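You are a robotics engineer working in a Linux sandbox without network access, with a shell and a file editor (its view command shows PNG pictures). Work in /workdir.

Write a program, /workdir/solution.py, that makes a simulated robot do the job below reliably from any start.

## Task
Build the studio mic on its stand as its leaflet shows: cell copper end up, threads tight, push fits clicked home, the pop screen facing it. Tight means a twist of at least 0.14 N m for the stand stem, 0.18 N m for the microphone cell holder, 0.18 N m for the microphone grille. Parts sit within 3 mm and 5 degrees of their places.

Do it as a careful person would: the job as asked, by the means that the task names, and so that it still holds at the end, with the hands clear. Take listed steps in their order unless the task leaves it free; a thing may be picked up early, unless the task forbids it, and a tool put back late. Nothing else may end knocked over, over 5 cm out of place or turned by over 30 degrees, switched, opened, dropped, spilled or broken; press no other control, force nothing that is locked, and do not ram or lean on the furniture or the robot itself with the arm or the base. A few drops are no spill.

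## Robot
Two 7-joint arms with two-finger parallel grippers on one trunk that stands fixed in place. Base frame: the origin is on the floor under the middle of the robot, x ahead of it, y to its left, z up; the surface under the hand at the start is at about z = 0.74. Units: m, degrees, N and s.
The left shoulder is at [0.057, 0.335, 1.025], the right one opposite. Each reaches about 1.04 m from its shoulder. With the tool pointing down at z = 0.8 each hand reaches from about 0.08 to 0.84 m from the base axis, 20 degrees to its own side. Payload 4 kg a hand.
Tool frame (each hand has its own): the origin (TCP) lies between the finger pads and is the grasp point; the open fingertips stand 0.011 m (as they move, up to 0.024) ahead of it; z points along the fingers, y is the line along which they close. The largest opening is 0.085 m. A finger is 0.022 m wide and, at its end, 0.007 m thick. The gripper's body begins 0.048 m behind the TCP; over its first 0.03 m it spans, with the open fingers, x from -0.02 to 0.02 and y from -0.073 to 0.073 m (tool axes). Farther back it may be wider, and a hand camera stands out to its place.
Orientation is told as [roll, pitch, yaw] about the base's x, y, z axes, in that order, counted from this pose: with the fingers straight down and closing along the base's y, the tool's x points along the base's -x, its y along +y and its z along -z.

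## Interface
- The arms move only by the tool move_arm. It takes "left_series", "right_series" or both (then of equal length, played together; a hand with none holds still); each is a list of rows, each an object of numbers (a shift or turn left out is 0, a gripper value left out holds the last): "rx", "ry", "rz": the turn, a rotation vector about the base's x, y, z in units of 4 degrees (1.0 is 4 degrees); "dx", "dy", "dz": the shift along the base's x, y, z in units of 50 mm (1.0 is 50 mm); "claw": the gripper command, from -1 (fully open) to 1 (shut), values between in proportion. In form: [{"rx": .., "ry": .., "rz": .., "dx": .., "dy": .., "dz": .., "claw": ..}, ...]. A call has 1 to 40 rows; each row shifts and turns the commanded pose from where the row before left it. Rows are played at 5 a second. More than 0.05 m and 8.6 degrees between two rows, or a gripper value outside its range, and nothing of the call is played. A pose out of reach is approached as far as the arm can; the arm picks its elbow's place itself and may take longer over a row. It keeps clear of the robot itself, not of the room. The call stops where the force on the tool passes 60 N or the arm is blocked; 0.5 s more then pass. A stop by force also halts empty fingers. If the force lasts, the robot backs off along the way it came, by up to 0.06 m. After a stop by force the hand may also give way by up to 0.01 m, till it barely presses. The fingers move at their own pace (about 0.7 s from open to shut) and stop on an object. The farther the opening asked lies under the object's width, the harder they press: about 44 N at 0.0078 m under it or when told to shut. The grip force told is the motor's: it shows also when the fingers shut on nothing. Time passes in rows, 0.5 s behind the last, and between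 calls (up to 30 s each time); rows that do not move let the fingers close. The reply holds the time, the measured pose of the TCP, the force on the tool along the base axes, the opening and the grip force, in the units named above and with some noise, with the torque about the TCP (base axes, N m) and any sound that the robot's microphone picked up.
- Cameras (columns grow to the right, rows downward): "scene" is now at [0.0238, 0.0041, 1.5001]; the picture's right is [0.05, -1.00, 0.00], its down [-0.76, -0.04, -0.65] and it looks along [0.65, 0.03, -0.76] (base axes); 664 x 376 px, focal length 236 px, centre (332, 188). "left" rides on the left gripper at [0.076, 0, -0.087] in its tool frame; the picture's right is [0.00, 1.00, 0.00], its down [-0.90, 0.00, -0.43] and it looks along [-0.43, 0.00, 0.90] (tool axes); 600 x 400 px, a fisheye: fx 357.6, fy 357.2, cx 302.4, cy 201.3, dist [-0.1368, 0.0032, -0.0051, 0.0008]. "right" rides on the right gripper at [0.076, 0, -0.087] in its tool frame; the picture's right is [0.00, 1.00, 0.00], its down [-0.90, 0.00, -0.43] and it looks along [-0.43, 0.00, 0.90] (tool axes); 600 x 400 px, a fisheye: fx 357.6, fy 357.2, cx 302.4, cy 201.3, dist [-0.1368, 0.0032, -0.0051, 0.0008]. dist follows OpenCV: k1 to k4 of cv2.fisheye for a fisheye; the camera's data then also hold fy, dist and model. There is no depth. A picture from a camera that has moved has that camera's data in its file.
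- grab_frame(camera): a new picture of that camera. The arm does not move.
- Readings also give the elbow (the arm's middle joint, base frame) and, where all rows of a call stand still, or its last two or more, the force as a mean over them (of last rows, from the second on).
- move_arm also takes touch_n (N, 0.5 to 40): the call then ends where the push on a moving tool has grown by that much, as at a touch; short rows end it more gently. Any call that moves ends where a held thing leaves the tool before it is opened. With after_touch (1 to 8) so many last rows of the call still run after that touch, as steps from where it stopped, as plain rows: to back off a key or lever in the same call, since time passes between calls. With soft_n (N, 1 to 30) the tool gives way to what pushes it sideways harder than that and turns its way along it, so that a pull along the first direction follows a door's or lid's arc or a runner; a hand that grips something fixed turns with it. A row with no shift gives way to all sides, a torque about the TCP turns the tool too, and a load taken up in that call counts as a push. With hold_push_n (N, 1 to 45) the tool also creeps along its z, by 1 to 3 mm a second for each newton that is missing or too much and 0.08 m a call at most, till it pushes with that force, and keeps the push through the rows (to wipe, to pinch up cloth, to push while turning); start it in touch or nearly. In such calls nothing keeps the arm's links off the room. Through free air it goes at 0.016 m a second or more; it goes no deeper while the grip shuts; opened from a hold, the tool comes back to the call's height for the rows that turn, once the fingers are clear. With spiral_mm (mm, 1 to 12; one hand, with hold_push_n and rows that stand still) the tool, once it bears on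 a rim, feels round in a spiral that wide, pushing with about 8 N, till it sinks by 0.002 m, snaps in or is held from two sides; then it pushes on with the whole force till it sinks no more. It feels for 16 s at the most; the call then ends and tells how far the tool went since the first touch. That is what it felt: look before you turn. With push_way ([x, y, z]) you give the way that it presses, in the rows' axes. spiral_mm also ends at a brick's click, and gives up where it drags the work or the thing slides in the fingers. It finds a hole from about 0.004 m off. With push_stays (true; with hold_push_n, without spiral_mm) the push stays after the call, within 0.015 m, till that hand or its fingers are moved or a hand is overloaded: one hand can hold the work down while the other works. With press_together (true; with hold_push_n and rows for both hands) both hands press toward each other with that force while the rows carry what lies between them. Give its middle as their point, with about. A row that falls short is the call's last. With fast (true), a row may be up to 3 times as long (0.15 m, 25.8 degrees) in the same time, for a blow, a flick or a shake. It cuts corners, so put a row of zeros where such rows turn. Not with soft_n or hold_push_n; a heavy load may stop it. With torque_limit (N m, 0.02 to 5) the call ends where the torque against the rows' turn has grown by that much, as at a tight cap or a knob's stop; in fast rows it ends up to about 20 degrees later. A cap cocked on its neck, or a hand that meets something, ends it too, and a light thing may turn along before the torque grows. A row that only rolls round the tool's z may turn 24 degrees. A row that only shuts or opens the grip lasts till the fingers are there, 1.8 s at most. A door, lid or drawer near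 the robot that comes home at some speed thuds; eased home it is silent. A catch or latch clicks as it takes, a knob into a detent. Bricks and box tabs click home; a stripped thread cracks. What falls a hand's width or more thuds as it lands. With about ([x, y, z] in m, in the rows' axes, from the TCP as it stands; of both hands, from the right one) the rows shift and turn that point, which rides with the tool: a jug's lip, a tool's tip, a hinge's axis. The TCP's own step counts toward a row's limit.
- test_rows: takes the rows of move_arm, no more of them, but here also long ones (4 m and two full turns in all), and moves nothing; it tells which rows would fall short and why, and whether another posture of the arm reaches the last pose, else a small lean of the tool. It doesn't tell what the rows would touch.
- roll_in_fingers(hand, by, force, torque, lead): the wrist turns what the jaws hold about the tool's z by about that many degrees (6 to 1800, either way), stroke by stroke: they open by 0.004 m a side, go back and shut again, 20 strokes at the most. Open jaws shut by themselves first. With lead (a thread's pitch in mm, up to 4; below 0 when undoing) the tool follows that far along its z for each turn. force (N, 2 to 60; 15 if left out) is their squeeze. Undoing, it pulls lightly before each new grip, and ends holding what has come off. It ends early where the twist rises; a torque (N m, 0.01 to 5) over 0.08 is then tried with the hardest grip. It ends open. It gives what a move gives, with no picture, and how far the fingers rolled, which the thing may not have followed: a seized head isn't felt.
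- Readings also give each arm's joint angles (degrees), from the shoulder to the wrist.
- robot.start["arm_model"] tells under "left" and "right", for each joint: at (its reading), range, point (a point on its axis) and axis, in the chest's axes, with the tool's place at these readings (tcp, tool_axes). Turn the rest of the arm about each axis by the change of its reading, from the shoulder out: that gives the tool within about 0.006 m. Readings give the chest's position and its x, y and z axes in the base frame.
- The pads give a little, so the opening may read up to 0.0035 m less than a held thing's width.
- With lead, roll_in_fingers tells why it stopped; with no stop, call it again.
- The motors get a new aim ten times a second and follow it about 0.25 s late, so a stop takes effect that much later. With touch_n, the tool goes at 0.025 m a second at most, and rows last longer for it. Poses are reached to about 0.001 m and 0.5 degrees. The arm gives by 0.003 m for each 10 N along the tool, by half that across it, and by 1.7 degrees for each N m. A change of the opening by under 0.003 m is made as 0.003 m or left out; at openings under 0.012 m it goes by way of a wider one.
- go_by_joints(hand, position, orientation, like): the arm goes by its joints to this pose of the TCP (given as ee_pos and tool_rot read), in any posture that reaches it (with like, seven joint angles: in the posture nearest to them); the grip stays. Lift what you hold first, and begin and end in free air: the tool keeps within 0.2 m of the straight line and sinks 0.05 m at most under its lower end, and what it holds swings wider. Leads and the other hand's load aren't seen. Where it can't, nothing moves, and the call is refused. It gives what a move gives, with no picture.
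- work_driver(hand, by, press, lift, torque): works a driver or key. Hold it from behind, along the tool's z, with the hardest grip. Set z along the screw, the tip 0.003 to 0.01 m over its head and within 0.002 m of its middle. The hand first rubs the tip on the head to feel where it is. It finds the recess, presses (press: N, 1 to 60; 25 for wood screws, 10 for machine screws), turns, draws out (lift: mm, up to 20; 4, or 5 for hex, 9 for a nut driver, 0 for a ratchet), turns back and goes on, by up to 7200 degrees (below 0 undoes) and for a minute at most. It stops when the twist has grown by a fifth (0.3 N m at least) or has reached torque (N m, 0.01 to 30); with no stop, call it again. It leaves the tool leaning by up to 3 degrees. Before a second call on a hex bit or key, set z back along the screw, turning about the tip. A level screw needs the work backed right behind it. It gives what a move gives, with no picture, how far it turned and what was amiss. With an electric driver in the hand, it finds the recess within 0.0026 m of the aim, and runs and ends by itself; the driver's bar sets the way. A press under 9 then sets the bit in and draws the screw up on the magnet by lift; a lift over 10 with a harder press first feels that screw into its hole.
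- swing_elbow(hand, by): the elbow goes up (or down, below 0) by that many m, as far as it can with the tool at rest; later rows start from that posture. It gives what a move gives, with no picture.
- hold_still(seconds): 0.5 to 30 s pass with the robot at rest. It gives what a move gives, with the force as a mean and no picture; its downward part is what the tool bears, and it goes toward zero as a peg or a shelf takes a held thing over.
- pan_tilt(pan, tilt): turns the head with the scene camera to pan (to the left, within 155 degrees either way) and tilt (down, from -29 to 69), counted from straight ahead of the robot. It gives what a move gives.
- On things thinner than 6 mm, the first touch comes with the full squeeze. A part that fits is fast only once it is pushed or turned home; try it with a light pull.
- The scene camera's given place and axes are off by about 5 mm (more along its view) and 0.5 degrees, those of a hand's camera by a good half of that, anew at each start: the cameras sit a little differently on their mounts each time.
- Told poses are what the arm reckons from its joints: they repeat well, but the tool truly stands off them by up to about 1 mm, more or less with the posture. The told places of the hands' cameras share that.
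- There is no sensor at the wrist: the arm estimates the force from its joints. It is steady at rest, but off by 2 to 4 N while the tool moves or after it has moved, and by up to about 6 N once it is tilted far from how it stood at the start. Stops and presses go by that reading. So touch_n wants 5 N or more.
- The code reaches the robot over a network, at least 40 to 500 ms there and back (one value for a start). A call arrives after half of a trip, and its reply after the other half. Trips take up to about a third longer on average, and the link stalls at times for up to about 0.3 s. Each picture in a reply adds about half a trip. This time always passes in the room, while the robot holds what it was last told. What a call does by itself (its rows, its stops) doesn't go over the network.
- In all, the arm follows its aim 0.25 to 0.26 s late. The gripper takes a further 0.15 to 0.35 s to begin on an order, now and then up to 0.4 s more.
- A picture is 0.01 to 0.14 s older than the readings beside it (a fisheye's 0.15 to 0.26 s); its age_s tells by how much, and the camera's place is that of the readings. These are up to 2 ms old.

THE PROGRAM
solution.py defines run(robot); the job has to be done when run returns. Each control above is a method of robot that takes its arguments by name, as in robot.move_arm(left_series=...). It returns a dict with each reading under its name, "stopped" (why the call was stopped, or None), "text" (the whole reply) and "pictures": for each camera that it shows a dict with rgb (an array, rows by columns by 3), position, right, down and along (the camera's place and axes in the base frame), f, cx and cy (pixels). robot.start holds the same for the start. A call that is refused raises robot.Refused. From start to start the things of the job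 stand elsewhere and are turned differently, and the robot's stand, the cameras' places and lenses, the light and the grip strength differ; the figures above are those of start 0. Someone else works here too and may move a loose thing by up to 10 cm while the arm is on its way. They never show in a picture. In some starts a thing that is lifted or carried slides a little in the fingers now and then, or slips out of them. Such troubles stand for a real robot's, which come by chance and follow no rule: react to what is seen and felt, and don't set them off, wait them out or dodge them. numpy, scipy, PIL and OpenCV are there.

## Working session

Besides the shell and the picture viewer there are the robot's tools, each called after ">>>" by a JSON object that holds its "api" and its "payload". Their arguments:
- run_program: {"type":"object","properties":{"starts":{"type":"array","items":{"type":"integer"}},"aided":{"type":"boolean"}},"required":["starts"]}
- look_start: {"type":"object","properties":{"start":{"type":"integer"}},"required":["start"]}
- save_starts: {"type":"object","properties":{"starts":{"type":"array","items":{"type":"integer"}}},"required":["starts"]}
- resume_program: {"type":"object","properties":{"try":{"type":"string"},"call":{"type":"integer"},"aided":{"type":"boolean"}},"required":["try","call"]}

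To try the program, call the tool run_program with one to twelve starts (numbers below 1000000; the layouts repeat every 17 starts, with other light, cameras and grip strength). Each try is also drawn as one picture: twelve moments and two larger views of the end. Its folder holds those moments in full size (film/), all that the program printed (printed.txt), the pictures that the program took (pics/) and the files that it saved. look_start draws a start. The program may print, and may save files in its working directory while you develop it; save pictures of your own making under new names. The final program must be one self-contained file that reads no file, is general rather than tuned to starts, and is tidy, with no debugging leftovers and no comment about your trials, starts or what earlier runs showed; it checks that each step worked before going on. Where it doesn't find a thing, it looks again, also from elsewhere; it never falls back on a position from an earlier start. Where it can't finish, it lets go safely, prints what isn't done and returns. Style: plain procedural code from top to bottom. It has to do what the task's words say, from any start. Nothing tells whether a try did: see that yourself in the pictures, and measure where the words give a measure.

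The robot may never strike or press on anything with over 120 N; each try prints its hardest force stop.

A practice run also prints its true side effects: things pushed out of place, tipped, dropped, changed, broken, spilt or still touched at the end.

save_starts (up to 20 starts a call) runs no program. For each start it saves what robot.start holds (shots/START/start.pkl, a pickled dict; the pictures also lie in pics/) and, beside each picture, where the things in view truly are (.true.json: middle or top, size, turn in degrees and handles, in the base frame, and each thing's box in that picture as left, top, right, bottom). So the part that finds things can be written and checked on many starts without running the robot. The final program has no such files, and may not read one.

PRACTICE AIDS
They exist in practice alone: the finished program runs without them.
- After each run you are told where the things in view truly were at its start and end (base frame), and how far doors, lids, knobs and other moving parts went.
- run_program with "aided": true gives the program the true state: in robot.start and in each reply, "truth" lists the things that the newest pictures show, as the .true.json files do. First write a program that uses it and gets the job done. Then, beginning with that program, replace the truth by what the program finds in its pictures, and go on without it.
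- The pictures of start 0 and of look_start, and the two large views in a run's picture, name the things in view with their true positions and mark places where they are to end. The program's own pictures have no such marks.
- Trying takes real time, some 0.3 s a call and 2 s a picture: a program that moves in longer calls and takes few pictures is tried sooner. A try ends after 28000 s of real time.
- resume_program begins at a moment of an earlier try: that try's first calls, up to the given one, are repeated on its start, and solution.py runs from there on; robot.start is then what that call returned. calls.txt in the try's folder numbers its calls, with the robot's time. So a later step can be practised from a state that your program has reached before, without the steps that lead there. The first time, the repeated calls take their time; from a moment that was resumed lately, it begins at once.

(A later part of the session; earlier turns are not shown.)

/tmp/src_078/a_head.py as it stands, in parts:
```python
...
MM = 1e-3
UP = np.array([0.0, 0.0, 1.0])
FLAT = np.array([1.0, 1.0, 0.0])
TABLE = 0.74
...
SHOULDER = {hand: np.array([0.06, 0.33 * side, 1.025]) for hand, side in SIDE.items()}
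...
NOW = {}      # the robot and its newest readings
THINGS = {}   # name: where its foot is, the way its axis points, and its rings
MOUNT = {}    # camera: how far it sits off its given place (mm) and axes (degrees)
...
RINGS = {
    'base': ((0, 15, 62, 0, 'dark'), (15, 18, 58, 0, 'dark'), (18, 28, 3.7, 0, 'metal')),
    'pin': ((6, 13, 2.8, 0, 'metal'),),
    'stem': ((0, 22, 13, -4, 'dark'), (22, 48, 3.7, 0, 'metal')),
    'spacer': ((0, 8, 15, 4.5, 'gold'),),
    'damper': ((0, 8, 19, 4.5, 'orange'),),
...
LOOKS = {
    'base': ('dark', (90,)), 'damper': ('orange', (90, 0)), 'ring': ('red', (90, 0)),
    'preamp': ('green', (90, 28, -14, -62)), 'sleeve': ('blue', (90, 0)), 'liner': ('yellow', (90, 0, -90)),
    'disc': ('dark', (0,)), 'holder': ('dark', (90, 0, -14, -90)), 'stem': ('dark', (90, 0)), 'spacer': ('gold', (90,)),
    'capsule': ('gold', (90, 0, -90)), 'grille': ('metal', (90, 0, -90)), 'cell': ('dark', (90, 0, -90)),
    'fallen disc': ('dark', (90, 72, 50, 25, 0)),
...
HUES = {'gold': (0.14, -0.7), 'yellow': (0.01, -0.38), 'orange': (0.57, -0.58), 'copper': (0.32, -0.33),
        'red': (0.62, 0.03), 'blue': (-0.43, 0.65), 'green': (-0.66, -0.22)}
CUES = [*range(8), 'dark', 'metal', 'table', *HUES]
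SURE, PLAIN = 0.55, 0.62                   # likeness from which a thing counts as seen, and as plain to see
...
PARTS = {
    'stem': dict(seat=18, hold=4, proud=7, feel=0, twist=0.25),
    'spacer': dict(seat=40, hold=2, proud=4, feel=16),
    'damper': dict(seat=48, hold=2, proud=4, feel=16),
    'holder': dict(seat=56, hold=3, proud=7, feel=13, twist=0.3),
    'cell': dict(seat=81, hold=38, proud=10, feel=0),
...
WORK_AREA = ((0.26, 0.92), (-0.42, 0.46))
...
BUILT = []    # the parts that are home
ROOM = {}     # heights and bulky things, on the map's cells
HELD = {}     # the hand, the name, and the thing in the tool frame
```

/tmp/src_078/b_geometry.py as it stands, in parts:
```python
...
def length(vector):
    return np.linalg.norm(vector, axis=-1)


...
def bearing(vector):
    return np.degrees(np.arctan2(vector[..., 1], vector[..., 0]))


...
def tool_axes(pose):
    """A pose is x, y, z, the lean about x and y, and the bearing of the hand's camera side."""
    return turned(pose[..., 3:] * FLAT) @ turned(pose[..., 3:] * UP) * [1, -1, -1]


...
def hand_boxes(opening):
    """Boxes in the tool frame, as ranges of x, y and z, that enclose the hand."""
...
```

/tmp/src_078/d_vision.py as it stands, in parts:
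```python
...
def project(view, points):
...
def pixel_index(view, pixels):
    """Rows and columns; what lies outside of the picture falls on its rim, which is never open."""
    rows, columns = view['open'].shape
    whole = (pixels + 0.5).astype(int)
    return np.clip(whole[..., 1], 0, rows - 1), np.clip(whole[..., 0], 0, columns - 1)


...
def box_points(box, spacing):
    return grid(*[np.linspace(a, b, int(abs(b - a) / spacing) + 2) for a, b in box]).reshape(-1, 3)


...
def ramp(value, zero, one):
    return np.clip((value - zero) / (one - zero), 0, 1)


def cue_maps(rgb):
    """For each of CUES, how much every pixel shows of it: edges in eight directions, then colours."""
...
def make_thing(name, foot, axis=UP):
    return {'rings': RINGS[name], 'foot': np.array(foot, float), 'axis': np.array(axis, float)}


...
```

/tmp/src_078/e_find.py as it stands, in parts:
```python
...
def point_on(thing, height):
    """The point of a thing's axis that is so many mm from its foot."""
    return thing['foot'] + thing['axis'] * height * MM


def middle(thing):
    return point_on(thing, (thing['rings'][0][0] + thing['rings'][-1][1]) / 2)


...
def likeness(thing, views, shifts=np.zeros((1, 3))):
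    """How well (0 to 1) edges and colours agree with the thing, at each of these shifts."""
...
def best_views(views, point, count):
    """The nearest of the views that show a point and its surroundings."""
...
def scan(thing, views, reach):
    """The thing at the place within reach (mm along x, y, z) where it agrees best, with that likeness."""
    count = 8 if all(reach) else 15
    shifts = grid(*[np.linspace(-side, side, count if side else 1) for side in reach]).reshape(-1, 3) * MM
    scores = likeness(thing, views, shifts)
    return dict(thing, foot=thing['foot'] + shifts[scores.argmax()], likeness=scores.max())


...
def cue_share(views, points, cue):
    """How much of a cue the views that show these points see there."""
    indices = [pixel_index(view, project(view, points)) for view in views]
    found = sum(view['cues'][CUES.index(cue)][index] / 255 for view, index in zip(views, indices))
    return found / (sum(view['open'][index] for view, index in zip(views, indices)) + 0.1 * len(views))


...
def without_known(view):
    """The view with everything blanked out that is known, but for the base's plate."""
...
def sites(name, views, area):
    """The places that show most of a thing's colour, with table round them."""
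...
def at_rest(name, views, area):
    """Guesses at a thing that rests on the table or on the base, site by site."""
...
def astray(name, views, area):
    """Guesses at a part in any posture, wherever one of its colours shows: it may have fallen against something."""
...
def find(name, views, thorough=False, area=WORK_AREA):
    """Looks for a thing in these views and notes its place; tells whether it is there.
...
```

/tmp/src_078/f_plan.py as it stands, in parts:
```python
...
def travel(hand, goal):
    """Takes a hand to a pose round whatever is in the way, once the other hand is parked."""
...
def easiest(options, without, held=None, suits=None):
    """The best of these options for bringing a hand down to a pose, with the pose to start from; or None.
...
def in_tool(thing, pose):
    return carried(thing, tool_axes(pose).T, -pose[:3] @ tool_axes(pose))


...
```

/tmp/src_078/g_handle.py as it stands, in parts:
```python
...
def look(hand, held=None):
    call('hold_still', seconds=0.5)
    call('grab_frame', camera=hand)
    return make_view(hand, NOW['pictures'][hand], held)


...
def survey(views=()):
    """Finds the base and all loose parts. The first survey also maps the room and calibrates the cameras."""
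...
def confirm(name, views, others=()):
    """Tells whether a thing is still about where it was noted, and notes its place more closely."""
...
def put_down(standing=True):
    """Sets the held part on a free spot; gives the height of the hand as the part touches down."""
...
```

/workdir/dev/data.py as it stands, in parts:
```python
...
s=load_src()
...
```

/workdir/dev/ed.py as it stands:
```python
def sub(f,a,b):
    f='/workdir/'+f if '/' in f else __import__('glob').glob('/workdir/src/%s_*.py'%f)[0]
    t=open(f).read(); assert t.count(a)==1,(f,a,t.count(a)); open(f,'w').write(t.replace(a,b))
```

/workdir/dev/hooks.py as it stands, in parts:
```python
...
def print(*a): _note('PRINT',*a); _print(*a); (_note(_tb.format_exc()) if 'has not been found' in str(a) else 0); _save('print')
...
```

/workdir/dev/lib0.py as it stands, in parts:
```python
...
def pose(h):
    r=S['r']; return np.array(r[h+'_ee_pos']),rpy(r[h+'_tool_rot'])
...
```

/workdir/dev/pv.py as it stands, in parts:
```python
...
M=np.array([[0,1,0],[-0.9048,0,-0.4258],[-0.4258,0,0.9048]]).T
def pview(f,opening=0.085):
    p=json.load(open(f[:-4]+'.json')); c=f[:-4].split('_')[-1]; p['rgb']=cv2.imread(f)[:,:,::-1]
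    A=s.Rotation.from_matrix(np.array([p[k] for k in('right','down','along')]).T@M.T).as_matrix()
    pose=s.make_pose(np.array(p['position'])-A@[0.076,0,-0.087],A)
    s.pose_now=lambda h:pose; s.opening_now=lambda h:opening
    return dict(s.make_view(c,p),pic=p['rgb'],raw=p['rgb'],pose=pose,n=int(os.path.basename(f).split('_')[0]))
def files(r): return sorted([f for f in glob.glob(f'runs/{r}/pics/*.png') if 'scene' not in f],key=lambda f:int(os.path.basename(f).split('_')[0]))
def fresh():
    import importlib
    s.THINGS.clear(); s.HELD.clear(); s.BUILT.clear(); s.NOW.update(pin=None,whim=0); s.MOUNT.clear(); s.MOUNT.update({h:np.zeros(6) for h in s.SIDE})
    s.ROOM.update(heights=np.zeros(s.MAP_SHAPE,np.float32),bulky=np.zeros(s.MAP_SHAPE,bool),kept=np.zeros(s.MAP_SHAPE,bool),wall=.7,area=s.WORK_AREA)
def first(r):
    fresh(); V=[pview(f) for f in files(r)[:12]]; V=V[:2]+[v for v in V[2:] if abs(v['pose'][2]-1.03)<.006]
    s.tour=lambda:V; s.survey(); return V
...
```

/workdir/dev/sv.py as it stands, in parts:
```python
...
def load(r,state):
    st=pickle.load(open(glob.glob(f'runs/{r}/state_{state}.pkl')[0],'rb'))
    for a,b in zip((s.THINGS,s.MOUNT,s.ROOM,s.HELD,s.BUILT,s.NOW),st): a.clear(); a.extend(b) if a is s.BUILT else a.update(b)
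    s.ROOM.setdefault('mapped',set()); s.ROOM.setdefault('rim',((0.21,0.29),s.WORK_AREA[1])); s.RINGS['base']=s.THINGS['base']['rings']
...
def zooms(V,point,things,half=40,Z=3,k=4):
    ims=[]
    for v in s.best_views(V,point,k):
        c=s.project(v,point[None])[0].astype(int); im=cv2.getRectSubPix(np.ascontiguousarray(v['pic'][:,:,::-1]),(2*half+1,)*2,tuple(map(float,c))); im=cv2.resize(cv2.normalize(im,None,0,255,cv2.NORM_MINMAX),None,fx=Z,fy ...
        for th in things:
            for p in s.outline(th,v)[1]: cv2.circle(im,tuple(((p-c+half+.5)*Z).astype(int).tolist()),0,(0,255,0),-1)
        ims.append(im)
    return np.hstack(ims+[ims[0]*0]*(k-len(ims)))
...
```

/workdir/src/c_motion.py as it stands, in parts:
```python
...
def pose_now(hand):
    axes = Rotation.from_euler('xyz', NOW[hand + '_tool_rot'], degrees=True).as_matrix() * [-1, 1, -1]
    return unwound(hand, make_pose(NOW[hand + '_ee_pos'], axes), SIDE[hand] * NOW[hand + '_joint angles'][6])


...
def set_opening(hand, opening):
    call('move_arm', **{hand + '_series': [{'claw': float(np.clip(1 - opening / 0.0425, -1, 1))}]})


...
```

View /workdir/v/a.png

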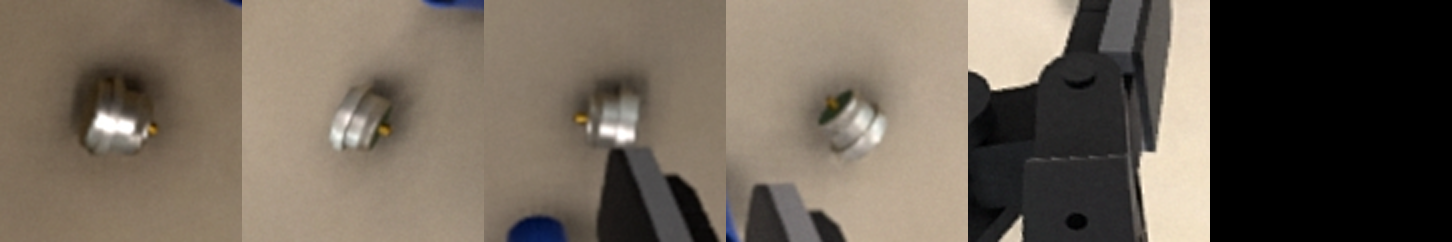

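```bash
cd /workdir; cat mk.sh ex.sh rs.sh nt.sh; ls dev; cat dev/hooks.py 2>/dev/null; cat /tmp/r0.py; sed -n 40,80p dev/data.py; sed -n 480,500p runs/082_start181/calls.txt | cut -c1-200
```

```text
#!/bin/sh
cd /workdir; cat src/*.py dev/hooks.py $1 dev/log.py > solution.py; python3 -m pyflakes solution.py 2>/dev/null; python3 -c "import solution"
#!/bin/sh
# ex.sh run state file : builds a solution that loads the state and runs experiment() of the file
cd /workdir; f=$(ls runs/$1/state_$2.pkl runs/$1/state_$2_*.pkl 2>/dev/null| head -1)
cat $3 > /tmp/resume.py
cat >> /tmp/resume.py <<F

def run(robot):
    for a,b in zip((THINGS,MOUNT,ROOM,HELD,BUILT,NOW),_pk.load(open('/workdir/$f','rb'))): a.extend(b) if a is BUILT else a.update(b)
    ROOM.setdefault('mapped',set()); ROOM.setdefault('rim',((0.21,0.29),WORK_AREA[1])); RINGS['base']=THINGS['base']['rings']
    NOW.update(robot.start,robot=robot); experiment()
F
./mk.sh /tmp/resume.py
#!/bin/sh
# rs.sh run step : builds a solution that goes on from the saved state
cd /workdir; f=$(ls runs/$1/state_$2.pkl runs/$1/state_$2_*.pkl 2>/dev/null| head -1); echo $f
cat > /tmp/resume.py <<F

_ps,_done=persist,['survey']
def begin(robot):
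    for a,b in zip((THINGS,MOUNT,ROOM,HELD,BUILT,NOW),_pk.load(open('/workdir/$f','rb'))): a.extend(b) if a is BUILT else a.update(b)
    ROOM.setdefault('mapped',set()); ROOM.setdefault('rim',((0.21,0.29),WORK_AREA[1])); RINGS['base']=THINGS['base']['rings']
    NOW.update(robot.start,robot=robot); _done.extend(BUILT+['base']*bool(BUILT))
    if 'print' in '$f': recover()
def persist(n): return n in _done or _ps(n)
F
./mk.sh /tmp/resume.py
#!/bin/sh
egrep "${3:-PRINT|lineup| in | top |False}" /workdir/runs/$1/notes.txt | sed 's/ crown-whole/ cw/; s/^\([0-9]*\) [0-9]* */\1 /; s/lineup/L/; s/relerr //' | cut -c1-90 | head -${2:-60} | tr '\n' ';'; echo
data.py
drops.py
e1.py
e10.py
e11.py
e12.py
e13.py
e14.py
e15.py
e2.py
e3.py
e4.py
e5.py
e6.py
e7.py
e8.py
e9.py
ed.py
geo.py
hooks.py
ih.py
lib0.py
log.py
maps.py
moved.py
p1.py
p2.py
p3.py
pl.py
pv.py
pv2.py
pv3.py
pv4.py
rd.py
s1.py
s2.py
sm.py
sv.py
t1.py
t10.py
t2.py
t3.py
t4.py
t5.py
t6.py
t7.py
t8.py
t9.py
tc.py
tt.py
vis0.py

# ---- dev hooks
import pickle as _pk, traceback as _tb
_T={}
def _note(*a):
    line='# '+' '.join(str(x) for x in a); r=NOW['robot']; r._f.write(line+'\n'); r._f.flush()
    with open('notes.txt','a') as f: f.write('%d %.0f %s\n'%(r._n,NOW['time_s'],line[2:]))
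def _mm(v): return str(np.round(np.asarray(v)*1e3,1).tolist()).replace(', ',',')
def _truth():
    for x in NOW.get('truth') or []:
        n=x['name'].split()[-1]; _T['preamp' if n=='preamplifier' else n]=x
def _err(n,thing):
    _truth()
    if n not in _T: return '?'
    t=_T[n]; c=np.array(t['centre'])
    if n in('base','screen'): return _mm(thing['foot']-np.r_[c[:2],t['foot_top_z'][0]])+' tilt%.1f yaw%.0f'%(t['tilt'],t['yaw'])
    return _mm(middle(thing)-c)+' tilt%.1f'%t['tilt']
def _hook(name,after=None,before=None):
    f=globals()[name]
    def g(*a,**k):
        if before: before(*a,**k)
        r=f(*a,**k)
        if after: after(r,*a,**k)
        return r
    globals()[name]=g
def _save(tag):
    _pk.dump((THINGS,MOUNT,ROOM,HELD,BUILT,{k:v for k,v in NOW.items() if k not in('robot','pictures')}),open('state_%s_%d.pkl'%(tag,NOW['robot']._n),'wb'))
_print=print
def print(*a): _note('PRINT',*a); _print(*a); (_note(_tb.format_exc()) if 'has not been found' in str(a) else 0); _save('print')
_hook('persist',before=lambda n:(_note('STEP',n),_save(n)))
_hook('survey',lambda r,*a:_note('survey missing',[n for n in LOOKS if n not in THINGS and n not in BUILT]))
_hook('confirm',lambda r,n,v,*a:len(v)==1 and _note(' confirm',n,bool(r),'%.2f'%likeness(THINGS[n],v)[0],_err(n,THINGS[n])))
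_hook('check_hold',lambda r,v:_note(' hold',HELD['name'],bool(r),'%.2f'%likeness(held_now(),[v])[0],_mm(HELD['thing']['foot']),_err(HELD['name'],held_now())))
_hook('take',before=lambda n,g,**k:_note('take',n,g['hand'],np.round(g['pose'][3:]).tolist(),'c%.1f'%g['cost']))
_hook('put_down',lambda r,*a,**k:_note('put',a,'%.4f'%r))
_hook('line_up',lambda r,n,t:(_truth(),n in _T and t in _T and _note('lineup',n,'relerr',_mm((r-held_now()['foot'])[:2]-(np.array(_T[t]['centre'])-_T[n]['centre'])[:2]),'crown-whole',_mm((r-THINGS[t]['foot'])[:2]))))
_hook('feel_in',lambda r,top,*a:_note('in',HELD['name'],_mm(held_now()['foot']-top*FLAT-UP*TABLE)))
_hook('feel_top',lambda r,n:_note('top',n,'%.1f'%(r[1]*1e3),'LOOSE' if NOW['loose'] else ''))
TRIES=6
_hook('sag',lambda r,v:_note(' sag',HELD['name'],'%.1f'%(r*1e3),'ref',_mm(HELD.get('first seen',HELD['thing'])['foot']),'true',_err(HELD['name'],held_now())))
def show(tag,hand='left'):
    _truth(); f=lambda k:'%s%st%s'%(k[0],np.round(np.array(_T[k]['centre'])*1e3).astype(int).tolist(),_T[k]['tilt'])
    _print(tag,_mm(pose_now(hand)[:3]),'%.0f'%pose_now(hand)[5],NOW[hand+'_wrist_force'],'Mz',NOW[hand+'_moment'][2],'w%.1f'%(opening_now(hand)*1e3),f('ring'),f('preamp'),(NOW['stopped'] or '')[:30],re.findall('heard:.*',NOW['text']) or '',file=open('show.txt','a'))
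def loud():
    global call
    _c=call
    def call(c,**k):
        try: _c(c,**k)
        finally:
            row=(k.get('left_series') or [{}])[0]
            show('claw' if 'claw' in row else 'push%s'%k['hold_push_n'] if 'hold_push_n' in k else 'touch' if 'touch_n' in k else c[:4])
def seton(off=(0,0)):
    view=look('left'); check_hold(view); confirm('base',[view],[held_now()]); whole=THINGS['base']
    crown=dict(whole,rings=[ring for ring in whole['rings'] if point_on(whole,ring[1]+62)[2]>top_of(whole)])
    fit([crown],[view],(1,1,0.1,0.02,0.02,1),(3,2,1.5),others=[held_now()])
    seat=point_on(whole,146)[2]; feel_in(crown['foot']*FLAT+UP*top_of(crown)+np.r_[off,0]*MM,seat+19*MM,seat-4*MM)
def view(f):
    s.NOW.update(f[3]); v=s.make_view(f[1],f[2]); v['raw']=f[2]['rgb']; v['n']=f[0]; return v
def draw(v,things,mask=True):
    im=v['raw'][:,:,::-1].copy()
    if mask: im[~v['open']]=im[~v['open']]//2+np.array([60,0,0],np.uint8)
    for t in things:
        for p in s.outline(t,v)[1]:
            if 0<=p[0]<im.shape[1]-1 and 0<=p[1]<im.shape[0]-1: im[int(p[1]+.5),int(p[0]+.5)]=(0,255,0)
    return im
def zoom(v,things,size=320,pad=.62):
    uv=np.vstack([s.outline(t,v)[1] for t in things]); c=(uv.min(0)+uv.max(0))/2; k=size/2/((uv.max(0)-uv.min(0)).max()*pad)
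    im=cv2.warpAffine(v['raw'][:,:,::-1].copy(),np.array([[k,0,size/2-k*c[0]],[0,k,size/2-k*c[1]]]),(size,size),flags=cv2.INTER_CUBIC)
    for t in things:
        P,uv,_,_=s.outline(t,v); ok=v['open'][s.pixel_index(v,uv)]
        for o in things:
            if o is not t: ok&=~s.hidden_by(o,s.camera_frame(v)[0],P,-.7)
        for p in (uv[ok]-c)*k+size/2: cv2.circle(im,tuple(np.round(p).astype(int)),1,(0,255,0),-1)
    return im
def sheet(L,cols,name='v/a.png',sc=1):
    L=[cv2.resize(i,(int(L[0].shape[1]*sc),int(L[0].shape[0]*sc)),interpolation=cv2.INTER_AREA) for i in L]
    while len(L)%cols: L.append(L[0]*0)
    cv2.imwrite(name,np.vstack([np.hstack(L[i:i+cols]) for i in range(0,len(L),cols)]))
SURVEYS=sorted(glob.glob('/workdir/runs/03[34]_*'))
480 1012.9 s hold_still
481 1013.1 s grab_frame
482 1015.4 s move_arm
483 1016.5 s hold_still
484 1016.7 s grab_frame
485 1043.3 s move_arm
486 1044.9 s move_arm
487 1046.3 s move_arm
488 1047.5 s hold_still
489 1047.7 s grab_frame
490 1048.7 s move_arm
491 1052.6 s move_arm
492 1053.5 s move_arm
493 1054.3 s move_arm
494 1055.2 s move_arm
495 1056.2 s move_arm
496 1057.0 s move_arm
497 1058.5 s move_arm
498 1059.8 s move_arm
499 1061.6 s move_arm
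500 1063.1 s move_arm
```

```bash
cd /workdir; cat dev/drops.py; cat dev/log.py; ls runs | head -60 | tr '\n' ' '; du -sh runs; df -h . | tail -1
```

```text
# dev: lets go of every part once, somewhere on its way or over the stand
_dropped=set(); _mv=move
_rng=None
def move(hand,goal):
    global _rng
    n=HELD.get('name')
    if _rng is None: _rng=np.random.default_rng(int(NOW['robot'].start['left_ee_pos'][0]*1e4))
    if n and HELD['hand']==hand and n not in _dropped and n in DROPS and length((goal[:3]-THINGS['base']['foot'])[:2])<(.01 if n!='screen' else .1):
        _dropped.add(n); a=pose_now(hand); f=_rng.choice([.4,.6,.75,.85,1]); _mv(hand,a+(goal-a)*f)
        set_opening(hand,HELD['width']+.008); HELD.clear(); call('hold_still',seconds=3); _truth(); _note('DROP',n,f,_mm(np.array(_T[n]['centre'])-THINGS['base']['foot']),_T[n]['tilt'])
        raise RuntimeError('dropped')
    _mv(hand,goal)
TRIES=6
DROPS=list(PARTS)

class Logged:
    def __init__(s,r):
        s._r=r; s.start=r.start; s.Refused=r.Refused; s._f=open('log.txt','w'); s._n=0; s._all=[]
    def __getattr__(s,name):
        def f(**kw):
            try: r=getattr(s._r,name)(**kw)
            except s._r.Refused as e:
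                s._f.write('REFUSED %s %s\n'%(name,e)); s._f.flush(); raise
            s._n+=1
            hs=[h for h in('left','right') if h+'_series' in kw or kw.get('hand')==h]
            std=('time_s','left_','right_','chest','head','left joints','right joints')
            extra=' / '.join(l.split('; the commanded')[0] for l in r['text'].splitlines() if not l.startswith(std))
            o='%d %s %s %s'%(s._n,r.get('time_s',''),name,' '.join('%s=%s'%(k,len(v) if k.endswith('series') else np.round(v,3).tolist() if not isinstance(v,(str,bool)) else v) for k,v in kw.items()))
            for h in hs:
                if h+'_ee_pos' in r: o+=' p%s r%s q%s ey%.2f F%s Mz%s w%s'%(r[h+'_ee_pos'],r[h+'_tool_rot'],np.round(r[h+'_joint angles']).astype(int).tolist(),r[h+'_elbow'][1],r[h+'_wrist_force'],r[h+'_moment'][2],r[h+'_gripper_width'])
            s._f.write(o.replace(', ',',').replace('_series','')+(' | '+extra if name!='grab_frame' else '')+'\n'); s._f.flush()
            import pickle
            with open('all.pkl','ab') as g: pickle.dump((s._n,name,kw,{k:v for k,v in r.items() if k!='pictures'},{c:{k:v for k,v in p.items() if k!='rgb'} for c,p in r['pictures'].items()}),g)
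            for c,p in r['pictures'].items(): cv2.imwrite('c%04d.png'%s._n,p['rgb'][:,:,::-1],[cv2.IMWRITE_PNG_COMPRESSION,1])
            return r
        return f
_run=run
def run(robot): _run(Logged(robot))
002_start0 003_start9 004_start0 004_start9 006_start9 007_start9 008_start9 009_start9 010_start9 011_start9 012_start9 013_start9 014_start9 015_start9 016_start9 017_start9 018_start9 019_start9 020_start9 021_start9 022_start9 023_start9 024_start9 025_start26 025_start43 026_start26 027_start26 028_start26 029_start26 030_start26 031_start26 032_start17 032_start18 033_start34 033_start35 033_start36 033_start37 033_start38 033_start39 033_start40 033_start41 034_start42 034_start45 034_start48 034_start49 035_start26 035_start42 036_start26 036_start42 037_start26 038_start51 038_start56 038_start62 038_start66 039_start51 039_start52 039_start53 039_start54 040_start53 041_start53 12G	runs
/dev/vda        252G   14G   68G  17% /
```

```bash
cd /workdir; python3 - <<'E'
import re
t=open('dev/pv.py').read()
t=t.replace("def pview(f,opening=0.085):","def pview(f,opening=None):")
t=t.replace("    s.pose_now=lambda h:pose; s.opening_now=lambda h:opening\n","""    if opening is None:
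        v={'camera':c,'position':np.array(p['position']),'axes':np.array([p[k] for k in('right','down','along')]).T,'focal':np.array([p['f'],p['fy']]),'centre':np.array([p['cx'],p['cy']]),'distortion':p['dist'],'open':np.ones((400,600),bool)}
        g=p['rgb'].mean(2); sc={}
        for o in np.arange(0,.0861,.002):
            P=np.vstack([s.box_points(b*[[.7],[1],[1]],.003) for b in s.hand_boxes(o)[:2]]); sc[o]=g[s.pixel_index(v,s.project(v,pose[:3]+P@s.tool_axes(pose).T))].mean()
        opening=min(sc,key=sc.get)
    s.pose_now=lambda h:pose; s.opening_now=lambda h:opening
""").replace("pose=pose,n=","pose=pose,opening=opening,n=")
open('dev/pv.py','w').write(t)
E
cat > /tmp/c1.py <<'E'
import sys; sys.path.insert(0,'dev')
from pv import *
r=sys.argv[1]
V=first(r); print({n:np.round(s.middle(t)*1e3).tolist() for n,t in s.THINGS.items()})
pickle.dump((s.THINGS,s.MOUNT,s.ROOM),open('/tmp/st_%s.pkl'%r,'wb'))
E
python3 /tmp/c1.py 082_start181 & python3 /tmp/c1.py 082_start173; wait
```

```text
{'base': [668.0, 16.0, 754.0], 'damper': [541.0, -35.0, 744.0], 'ring': [375.0, 96.0, 744.0], 'preamp': [522.0, 267.0, 759.0], 'sleeve': [427.0, 20.0, 761.0], 'liner': [661.0, -223.0, 755.0], 'disc': [644.0, 261.0, 920.0], 'holder': [533.0, 123.0, 761.0], 'stem': [640.0, -126.0, 753.0], 'spacer': [415.0, 175.0, 744.0], 'capsule': [545.0, -136.0, 751.0], 'grille': [574.0, -232.0, 763.0], 'cell': [427.0, 88.0, 765.0], 'screen': [644.0, 261.0, 816.0]}
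{'base': [628.0, -9.0, 754.0], 'damper': [404.0, 7.0, 744.0], 'ring': [510.0, -123.0, 744.0], 'preamp': [466.0, 190.0, 759.0], 'sleeve': [577.0, 121.0, 761.0], 'liner': [738.0, 77.0, 755.0], 'disc': [707.0, 205.0, 922.0], 'holder': [506.0, -17.0, 761.0], 'stem': [659.0, -152.0, 753.0], 'spacer': [485.0, 107.0, 744.0], 'capsule': [713.0, -215.0, 751.0], 'grille': [563.0, -289.0, 763.0], 'screen': [707.0, 205.0, 818.0], 'cell': [757.0, 183.0, 765.0]}
```

```bash
cd /workdir; cp -r src /tmp/src_082; PYTHONPATH=dev python3 - <<'E'
from ed import sub
sub('d',"""            maps[-1] = np.maximum(maps[-1], 0.6 * ramp(light, 0.3, 0.45))
""","""            maps[-1] = np.maximum(maps[-1], 0.6 * ramp(light, 0.3, 0.45))
    shaded_green = ramp(red + blue, -0.06, -0.16) * ramp(red, 0.04, -0.02) * ramp(light, -0.2, -0.45)
    maps[-1] = np.maximum(maps[-1], shaded_green)
""")
sub('e',"def resting(name, site, slope, heading):\n    \"\"\"The thing at rest on the height of the site, its telltale ring over that site.\"\"\"",
"def resting(name, colour, site, slope, heading):\n    \"\"\"The thing at rest on the height of the site, its rings of this colour over that site.\"\"\"")
sub('e',"if ring[4] == LOOKS[name][0]])","if ring[4] == colour])")
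sub('e',"def sites(name, views, area):\n    \"\"\"The places that show most of a thing's colour, with table round them.\"\"\"","def sites(name, colour, views, area):\n    \"\"\"The places that show most of one of a thing's colours, with table round them.\"\"\"")
sub('e',"cells, colour = columns[:, :, 0] * FLAT + UP * TABLE, LOOKS[name][0]","cells = columns[:, :, 0] * FLAT + UP * TABLE")
sub('e','''def at_rest(name, views, area):
    """Guesses at a thing that rests on the table or on the base, site by site."""
    for site in itertools.islice(sites(name, [without_known(view) for view in views], area), 12):''','''def at_rest(name, colour, views, area, count):
    """Guesses at a thing that rests on the table or on the base, at so many sites that show this colour."""
    for site in itertools.islice(sites(name, colour, [without_known(view) for view in views], area), count):''')
sub('e',"""            postures = [resting(name, site, slope, heading) for heading in range(0, 1 if abs(slope) == 90 else 360, 12)]
""","""            headings = range(0, 1 if abs(slope) == 90 else 360, 12)
            postures = [resting(name, colour, site, slope, heading) for heading in headings]
""")
sub('e',"""    for guesses in itertools.chain(at_rest(name, views, area), astray(name, views, area) if thorough else ()):
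""","""    searches = [at_rest(name, LOOKS[name][0], views, area, 12)]
    if thorough:
        colours = sorted({ring[4] for ring in RINGS[name]} - {LOOKS[name][0]})
        searches += [*(at_rest(name, colour, views, area, 3) for colour in colours), astray(name, views, area)]
    for guesses in itertools.chain(*searches):
""")
E
cat > /tmp/c2.py <<'E'
import sys; sys.path.insert(0,'dev')
from pv import *
from sv import zooms
r=sys.argv[1]; fresh()
T,MO,R=pickle.load(open('/tmp/st_%s.pkl'%r,'rb')); s.MOUNT.update(MO); s.ROOM.update(R); s.THINGS.update(T)
tours=[];cur=[]
for f in files(r)[12:]:
    z=json.load(open(f[:-4]+'.json'))['position'][2]
    if z>1.1:
        cur.append(f)
        if len(cur)==10: tours.append(cur); cur=[]
    else: cur=[]
out=[]
for t in tours[:int(sys.argv[2])]:
    V=[pview(f) for f in t]
    if not out:
        for n in('stem','spacer','damper','holder','cell'):
            s.BUILT.append(n); s.THINGS.pop(n,None); seat=s.PARTS[n]['seat']
            s.RINGS['base']=sorted([*s.RINGS['base'],*[(a+seat,b+seat,*c) for a,b,*c in s.RINGS[n]]],key=lambda r:r[1])
        s.THINGS['base']['rings']=s.RINGS['base']
        th=s.THINGS['base']; th=s.scan(th,V,(100,100,0)); th=s.scan(th,V,(14,14,0)); s.THINGS['base']=th
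    s.THINGS.pop('preamp',None); s.tour=lambda:V; t0=time.time(); s.survey()
    p=s.THINGS.get('preamp'); print(V[0]['n'],'%.0fs'%(time.time()-t0),[round(v['opening'],3) for v in V[::5]],sorted(s.THINGS),p and (round(p['likeness'],2),np.round(s.middle(p)*1e3),round(np.degrees(np.arcsin(p['axis'][2]))),round(s.bearing(p['axis']))),flush=True)
    out.append((V,{k:dict(v) for k,v in s.THINGS.items()}))
pickle.dump((out,s.MOUNT,s.ROOM),open('/tmp/tours_%s.pkl'%r,'wb'))
rows=[zooms(V,s.middle(T['preamp']),[T['preamp']],32,3,4) for V,T in out if 'preamp' in T]
if len(rows)%2: rows.append(rows[0]*0)
cv2.imwrite('v/%s.png'%r,np.vstack([np.hstack(rows[i:i+2]) for i in range(0,len(rows),2)]))
E
export OMP_NUM_THREADS=1; python3 /tmp/c2.py 082_start181 10 > /tmp/o181.txt 2>&1 & python3 /tmp/c2.py 082_start173 4; wait; cat /tmp/o181.txt
```

```text
493 4s [np.float64(0.024), np.float64(0.022)] ['base', 'capsule', 'disc', 'grille', 'liner', 'preamp', 'ring', 'screen', 'sleeve'] (np.float64(0.78), array([482., 244., 758.]), -62, 64)
591 38s [np.float64(0.054), np.float64(0.064)] ['base', 'capsule', 'disc', 'grille', 'liner', 'preamp', 'ring', 'screen', 'sleeve'] (np.float64(0.6), array([426., -76., 759.]), -14, 17)
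644 3s [np.float64(0.054), np.float64(0.064)] ['base', 'capsule', 'disc', 'grille', 'liner', 'preamp', 'ring', 'screen', 'sleeve'] (np.float64(0.64), array([426., -76., 759.]), -14, 16)
739 37s [np.float64(0.058), np.float64(0.052)] ['base', 'capsule', 'disc', 'grille', 'liner', 'preamp', 'ring', 'screen', 'sleeve'] (np.float64(0.64), array([373.,  34., 758.]), -62, -134)
806 3s [np.float64(0.058), np.float64(0.052)] ['base', 'capsule', 'disc', 'grille', 'liner', 'preamp', 'ring', 'screen', 'sleeve'] (np.float64(0.63), array([377.,  41., 758.]), -62, -176)
871 38s [np.float64(0.058), np.float64(0.052)] ['base', 'capsule', 'disc', 'grille', 'liner', 'preamp', 'ring', 'screen', 'sleeve'] (np.float64(0.63), array([382.,  40., 759.]), -14, -9)
958 5s [np.float64(0.058), np.float64(0.06)] ['base', 'capsule', 'disc', 'grille', 'liner', 'preamp', 'ring', 'screen', 'sleeve'] (np.float64(0.78), array([354.,  47., 758.]), -62, 180)
1040 3s [np.float64(0.058), np.float64(0.06)] ['base', 'capsule', 'disc', 'grille', 'liner', 'preamp', 'ring', 'screen', 'sleeve'] (np.float64(0.63), array([381.,  13., 758.]), -62, 136)
1130 31s [np.float64(0.058), np.float64(0.06)] ['base', 'capsule', 'disc', 'grille', 'liner', 'preamp', 'ring', 'screen', 'sleeve'] (np.float64(0.7), array([351., -22., 758.]), -62, 169)
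1199 31s [np.float64(0.054), np.float64(0.06)] ['base', 'capsule', 'disc', 'grille', 'liner', 'preamp', 'ring', 'screen', 'sleeve'] (np.float64(0.66), array([356., -26., 758.]), -62, -100)Traceback (most recent call last):
  File "/tmp/c2.py", line 22, in <module>
    s.THINGS.pop('preamp',None); s.tour=lambda:V; t0=time.time(); s.survey()
                                                                  ~~~~~~~~^^
  File "/workdir/src/g_handle.py", line 34, in survey
    raise RuntimeError('the base is not to be seen')
RuntimeError: the base is not to be seen
```

View /workdir/v/082_start181.png

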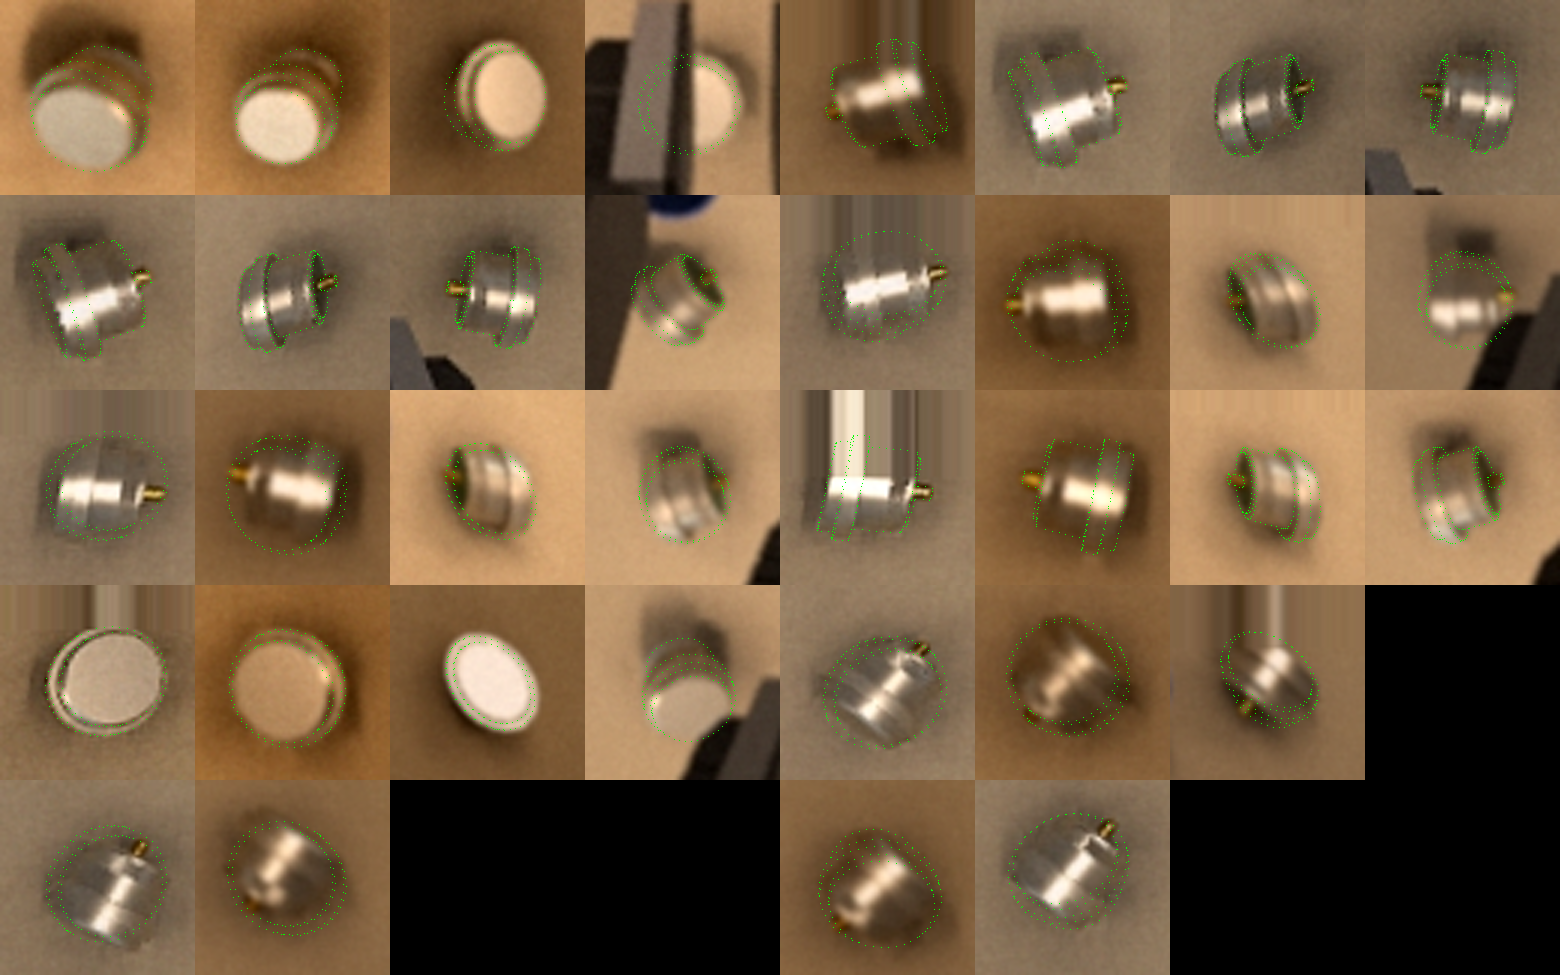

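```bash
cd /workdir; cat > /tmp/c3.py <<'E'
import sys; sys.path.insert(0,'dev')
from pv import *
from sv import zooms
fresh(); out,MO,R=pickle.load(open('/tmp/tours_082_start181.pkl','rb')); s.MOUNT.update(MO); s.ROOM.update(R)
V173,T173,MO173,R173=pickle.load(open('/tmp/p173.pkl','rb'))
T173['preamp']=s.make_thing('preamp',[.408,-.117,.74])
for i,(V,T) in enumerate(out+[(V173,T173)]):
    if i==len(out): s.MOUNT.update(MO173)
    s.THINGS.clear(); s.THINGS.update(T); th=T['preamp']; near=s.best_views(V,s.middle(th),5)
    cloud=s.box_points([(-.027,.027)]*3,.002); cloud=s.middle(th)+cloud[s.length(cloud)<.027]
    res=[]
    for lim in(.1,.15,.2,.3):
        g=[]
        for v in near:
            t=np.log(v['rgb']); m=s.ramp(t[...,1]-t[...,2],lim,2*lim)*s.ramp(t[...,0]-t[...,1],-.05,0.02); g.append(m[s.pixel_index(v,s.project(v,cloud))])
        g=np.array(g); res.append(round(g.mean(0).max(),2))
    g=np.array([v['cues'][s.CUES.index('gold')][s.pixel_index(v,s.project(v,cloud))]/255 for v in near])
    y=np.array([v['cues'][s.CUES.index('yellow')][s.pixel_index(v,s.project(v,cloud))]/255 for v in near])
    k=g.mean(0).argmax(); k2=y.mean(0).argmax()
    print(V[0]['n'],len(near),res,'gold',g[:,k].round(1),round(s.length(cloud[k]-s.point_on(th,34))*1e3),'yellow',y[:,k2].round(1),round(s.length(cloud[k2]-s.point_on(th,34))*1e3),round(cloud[k2][2]*1e3))
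E
python3 /tmp/c3.py | sed 's/np.float[0-9]*//g'
```

```text
493 4 [(0.0), (0.0), (0.0), (0.0)] gold [0.  0.  0.6 0. ] 15 yellow [0. 0. 0. 0.] 35 756
591 5 [(1.0), (1.0), (0.8), (0.76)] gold [0. 1. 1. 1. 1.] 2 yellow [0.6 0.7 0.9 0.3 1. ] 6 761
644 4 [(1.0), (0.98), (0.86), (0.63)] gold [0.  1.  0.9 1. ] 3 yellow [0.  1.  0.8 1. ] 5 753
739 5 [(1.0), (0.95), (0.73), (0.38)] gold [0.5 0.2 0.9 0.  1. ] 25 yellow [0.6 0.  1.  0.  1. ] 34 763
806 4 [(1.0), (1.0), (0.89), (0.52)] gold [1.  0.  0.6 0.8] 30 yellow [1.  0.9 1.  1. ] 32 761
871 4 [(1.0), (1.0), (0.77), (0.4)] gold [0.  0.5 0.7 0.9] 1 yellow [0.6 1.  0.9 1. ] 4 759
958 5 [(0.0), (0.0), (0.0), (0.0)] gold [0.3 0.3 0.6 0.1 0.6] 28 yellow [0. 0. 0. 0. 0.] 23 756
1040 3 [(0.92), (0.72), (0.66), (0.43)] gold [0.6 0.6 0.6] 14 yellow [0.3 0.1 1. ] 26 758
1130 2 [(1.0), (1.0), (0.92), (0.61)] gold [1.  0.4] 22 yellow [0.5 0.3] 40 775
1199 2 [(1.0), (1.0), (0.9), (0.46)] gold [0.2 1. ] 31 yellow [0.3 0.8] 27 740
1143 5 [(0.8), (0.8), (0.66), (0.54)] gold [0. 1. 1. 1. 0.] 25 yellow [0.  1.  0.6 1.  0. ] 19 762
```

```bash
cd /workdir; PYTHONPATH=dev python3 - <<'E'
from ed import sub
sub('a',"(30.5, 37, 2.6, 0, 'gold')),","(30.5, 37, 2.6, 0, 'brass')),")
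sub('a',"CUES = [*range(8), 'dark', 'metal', 'table', *HUES]","CUES = [*range(8), 'dark', 'metal', 'table', 'brass', *HUES]")
sub('a',"SURE, PLAIN = 0.55, 0.62                   # likeness from which a thing counts as seen, and as plain to see",
"FAINT, SURE, PLAIN, CERTAIN = 0.42, 0.55, 0.62, 0.72    # likeness: worth a closer look, seen, plain, beyond doubt")
sub('a',"# its foot; proud: how far above the seat it may stop when set on; feel: the opening at which\n# the fingertips bear on its top; twist: N m for a thread.",
"# its foot; waist: the place for a slanted grip; proud: how far above the seat it may stop when\n# set on; feel: the opening at which the fingertips bear on its top; twist: N m for a thread.")
sub('a',"'preamp': dict(seat=134.5, hold=13, proud","'preamp': dict(seat=134.5, hold=13, waist=16.5, proud")
sub('a',"TRIES = 10","TRIES = 14")
sub('d',"""             plain * ramp(abs(light + 0.3), 0.8, 0.6)]
""","""             plain * ramp(abs(light + 0.3), 0.8, 0.6),
             ramp(blue, -0.13, -0.26) * ramp(red, -0.05, 0.02)]
""")
sub('e','''def judged(name, thing, views, play):''','''def stray_brass(preamp, views):
    """How much more plainly the preamp's pin shows somewhere else than where this guess has it."""
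    cloud = middle(preamp) + box_points([(-26, 26)] * 3, 2.5) * MM
    cloud = cloud[length(cloud - middle(preamp)) < 27 * MM]
    brass = cue_share(views, cloud, 'brass')
    return brass.max() - brass[length(cloud - point_on(preamp, 34)) < 5 * MM].max()


def judged(name, thing, views, play):''')
sub('e',"""    return dict(thing, likeness=trust * likeness(thing, views)[0])
""","""    if name == 'preamp' and views:
        trust *= 1 - stray_brass(thing, views) / 2
    return dict(thing, likeness=trust * likeness(thing, views)[0])
""")
sub('e','''def find(name, views, thorough=False, area=WORK_AREA):
    """Looks for a thing in these views and notes its place; tells whether it is there.

    A part that is not plain to see is left to the thorough search, for which the others should be known.
    """
    best, needed = {'likeness': 0}, SURE if thorough or name not in PARTS else PLAIN
''','''def find(name, views, needed=SURE, area=WORK_AREA, thorough=False):
    """Looks for a thing in these views and notes its place; tells whether it is there.

    For the thorough search, which tries all of a part's colours and postures, the other things should be known.
    """
    best = {'likeness': 0}
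''')
sub('e',"if best['likeness'] > 0.72:","if best['likeness'] > CERTAIN:")
sub('f',"""        if abs(slant) >= 40:
            height = min(height, 0.65 * thing['rings'][-1][1])
""","""        if abs(slant) >= 35:
            height = min(height, PARTS[name].get('waist', 0.65 * thing['rings'][-1][1]))
""")
sub('g','''def survey(views=()):''','''def inspect(name, views=()):
    """Looks at a part from close by and from three sides, and finds anew how it rests."""
    centre, views = middle(THINGS[name]), list(views)
    for roll in () if HELD else (-100, 0, 100):
        options = [dict(hand=hand, pose=np.r_[centre + UP * height, 0, 0, bearing(centre - SHOULDER[hand]) + turn],
                        opening=0.085, rise=MM,
                        cost=12 * height + abs(turn - roll) / 40 + 5 * length(pose_now(hand)[:3] - centre))
                   for hand in SIDE for height in (0.09, 0.13, 0.18, 0.24) for turn in range(roll - 40, roll + 41, 20)]
        best = easiest(options, ())
        if best:
            set_opening(best['hand'], best['opening'])
            travel(best['hand'], best['pose'])
            views.append(look(best['hand']))
    del THINGS[name]
    find(name, views, SURE, np.add.outer(centre[:2], [-0.05, 0.05]), thorough=True)


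def survey(views=()):''')
sub('g',"""    lost = [name for name in LOOKS if name not in away and not (name in THINGS and confirm(name, views))]
""","""    noted = THINGS.keys() - {NOW.pop('missed', None)}
    lost = [name for name in LOOKS if name not in away and not (name in noted and confirm(name, views))]
""")
sub('g',"if not find(name, views) and name == 'base':","if not find(name, views, PLAIN if name in PARTS else SURE) and name == 'base':")
sub('g',"""            if name in PARTS and name not in THINGS:
                find(name, views, True, area)
""","""            if name in PARTS and name not in THINGS:
                find(name, views, FAINT, area, thorough=True)
            if name in doubtful...
""")
E
grep -n "doubtful" -B8 -A6 src/g_handle.py
```

```text
58-            unmap('base')
59-    NOW['pin'] = find_pin(views) or NOW['pin']
60-    if HELD.get('name') != 'screen':
61-        find_screen(views)
62-    for name in lost:
63-        for area in (WORK_AREA, ROOM['rim']):
64-            if name in PARTS and name not in THINGS:
65-                find(name, views, FAINT, area, thorough=True)
66:            if name in doubtful...
67-        if name in THINGS and name in ROOM['mapped']:
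68-            unmap(name)
69-
70-
71-def confirm(name, views, others=()):
72-    """Tells whether a thing is still about where it was noted, and notes its place more closely."""
```

```bash
cd /workdir; PYTHONPATH=dev python3 - <<'E'
from ed import sub
sub('g',"""        for area in (WORK_AREA, ROOM['rim']):
            if name in PARTS and name not in THINGS:
                find(name, views, FAINT, area, thorough=True)
            if name in doubtful...
""","""        for area in (WORK_AREA, ROOM['rim']) if name in PARTS else ():
            if ((name in THINGS or find(name, views, FAINT, area, thorough=True))
                    and (THINGS[name]['likeness'] > (SURE if first else CERTAIN) or inspect(name, views))):
                break
""")
sub('g','''and finds anew how it rests."""''','''and finds anew how it rests; tells whether it is there."""''')
sub('g',"""    find(name, views, SURE, np.add.outer(centre[:2], [-0.05, 0.05]), thorough=True)
""","""    return views and find(name, views, SURE, np.add.outer(centre[:2], [-0.05, 0.05]), thorough=True)
""")
sub('g',"""    view, before = look(hand), THINGS[seen]
""","""    view, before = look(hand), THINGS[seen]
    NOW['missed'] = seen
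""")
sub('g',"""    held = in_tool(THINGS.pop(name), pose_now(hand))
""","""    del NOW['missed']
    held = in_tool(THINGS.pop(name), pose_now(hand))
""")
sub('g',"""            put_down(standing)
            return
""","""            put_down(standing)
            if name == 'preamp' and not standing and not inspect(name):
                raise RuntimeError('the preamp has rolled away')
            return
""")
E
sed -i 's/s.THINGS.pop(.preamp.,None); s.tour=lambda:V;/s.THINGS.pop("preamp",None); s.easiest=lambda *a:None; s.pose_now=lambda h:np.zeros(6); s.tour=lambda:V;/' /tmp/c2.py
cat > /tmp/c4.py <<'E'
import sys; sys.path.insert(0,'dev')
from pv import *
from sv import zooms
fresh(); out,MO,R=pickle.load(open('/tmp/tours_082_start181.pkl','rb')); s.MOUNT.update(MO); s.ROOM.update(R)
V173,T173,MO173,R173=pickle.load(open('/tmp/p173.pkl','rb')); rows=[]
half=int(sys.argv[1])
for i,(V,T) in enumerate(out+[(V173,T173)]):
    if i==len(out): s.MOUNT.update(MO173); s.ROOM.update(R173); V=[pview(f'runs/082_start173/pics/%d_%s.png'%(v['n'],v['camera'])) for v in V]
    if i%2!=half: continue
    for v in V: v['cues']=s.cue_maps(v['rgb'])*v['open']
    s.THINGS.clear(); s.THINGS.update(T); s.THINGS.pop('preamp',0); t0=time.time()
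    a=s.find('preamp',V,s.PLAIN) or s.find('preamp',V,s.FAINT,thorough=True) and 'thorough'
    p=s.THINGS.get('preamp'); print(V[0]['n'],a,'%.0fs'%(time.time()-t0),p and (round(float(p['likeness']),2),np.round(s.middle(p)*1e3),round(np.degrees(np.arcsin(p['axis'][2]))),round(s.bearing(p['axis']))),flush=True)
    if p: rows.append(zooms(V,s.middle(p),[p],32,3,3))
cv2.imwrite('v/h%d.png'%half,np.vstack(rows+[rows[0]*0]*(6-len(rows))))
E
export OMP_NUM_THREADS=1; python3 /tmp/c4.py 0 > /tmp/o0 2>&1 & python3 /tmp/c4.py 1; wait; cat /tmp/o0; python3 -c "
import cv2,numpy as np; cv2.imwrite('v/a.png',np.hstack([cv2.imread('v/h%d.png'%i) for i in(0,1)]))"
```

```text
591 True 2s (0.62, array([426., -76., 759.]), -14, 18)
739 thorough 35s (0.6, array([378.,  37., 759.]), -14, 11)
871 True 2s (0.64, array([382.,  40., 759.]), -14, -9)
1040 thorough 33s (0.62, array([385.,  14., 759.]), -14, 51)
1199 thorough 29s (0.57, array([358., -20., 759.]), -14, 50)
493 thorough 6s (0.78, array([482., 244., 758.]), -62, 64)
644 True 2s (0.66, array([426., -76., 759.]), -14, 16)
806 True 2s (0.64, array([382.,  39., 759.]), -14, -9)
958 thorough 6s (0.78, array([355.,  47., 758.]), -62, -179)
1130 thorough 30s (0.58, array([357., -24., 759.]), -14, 61)
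1143 thorough 34s (0.59, array([ 408., -117.,  759.]), -16, -21)
```

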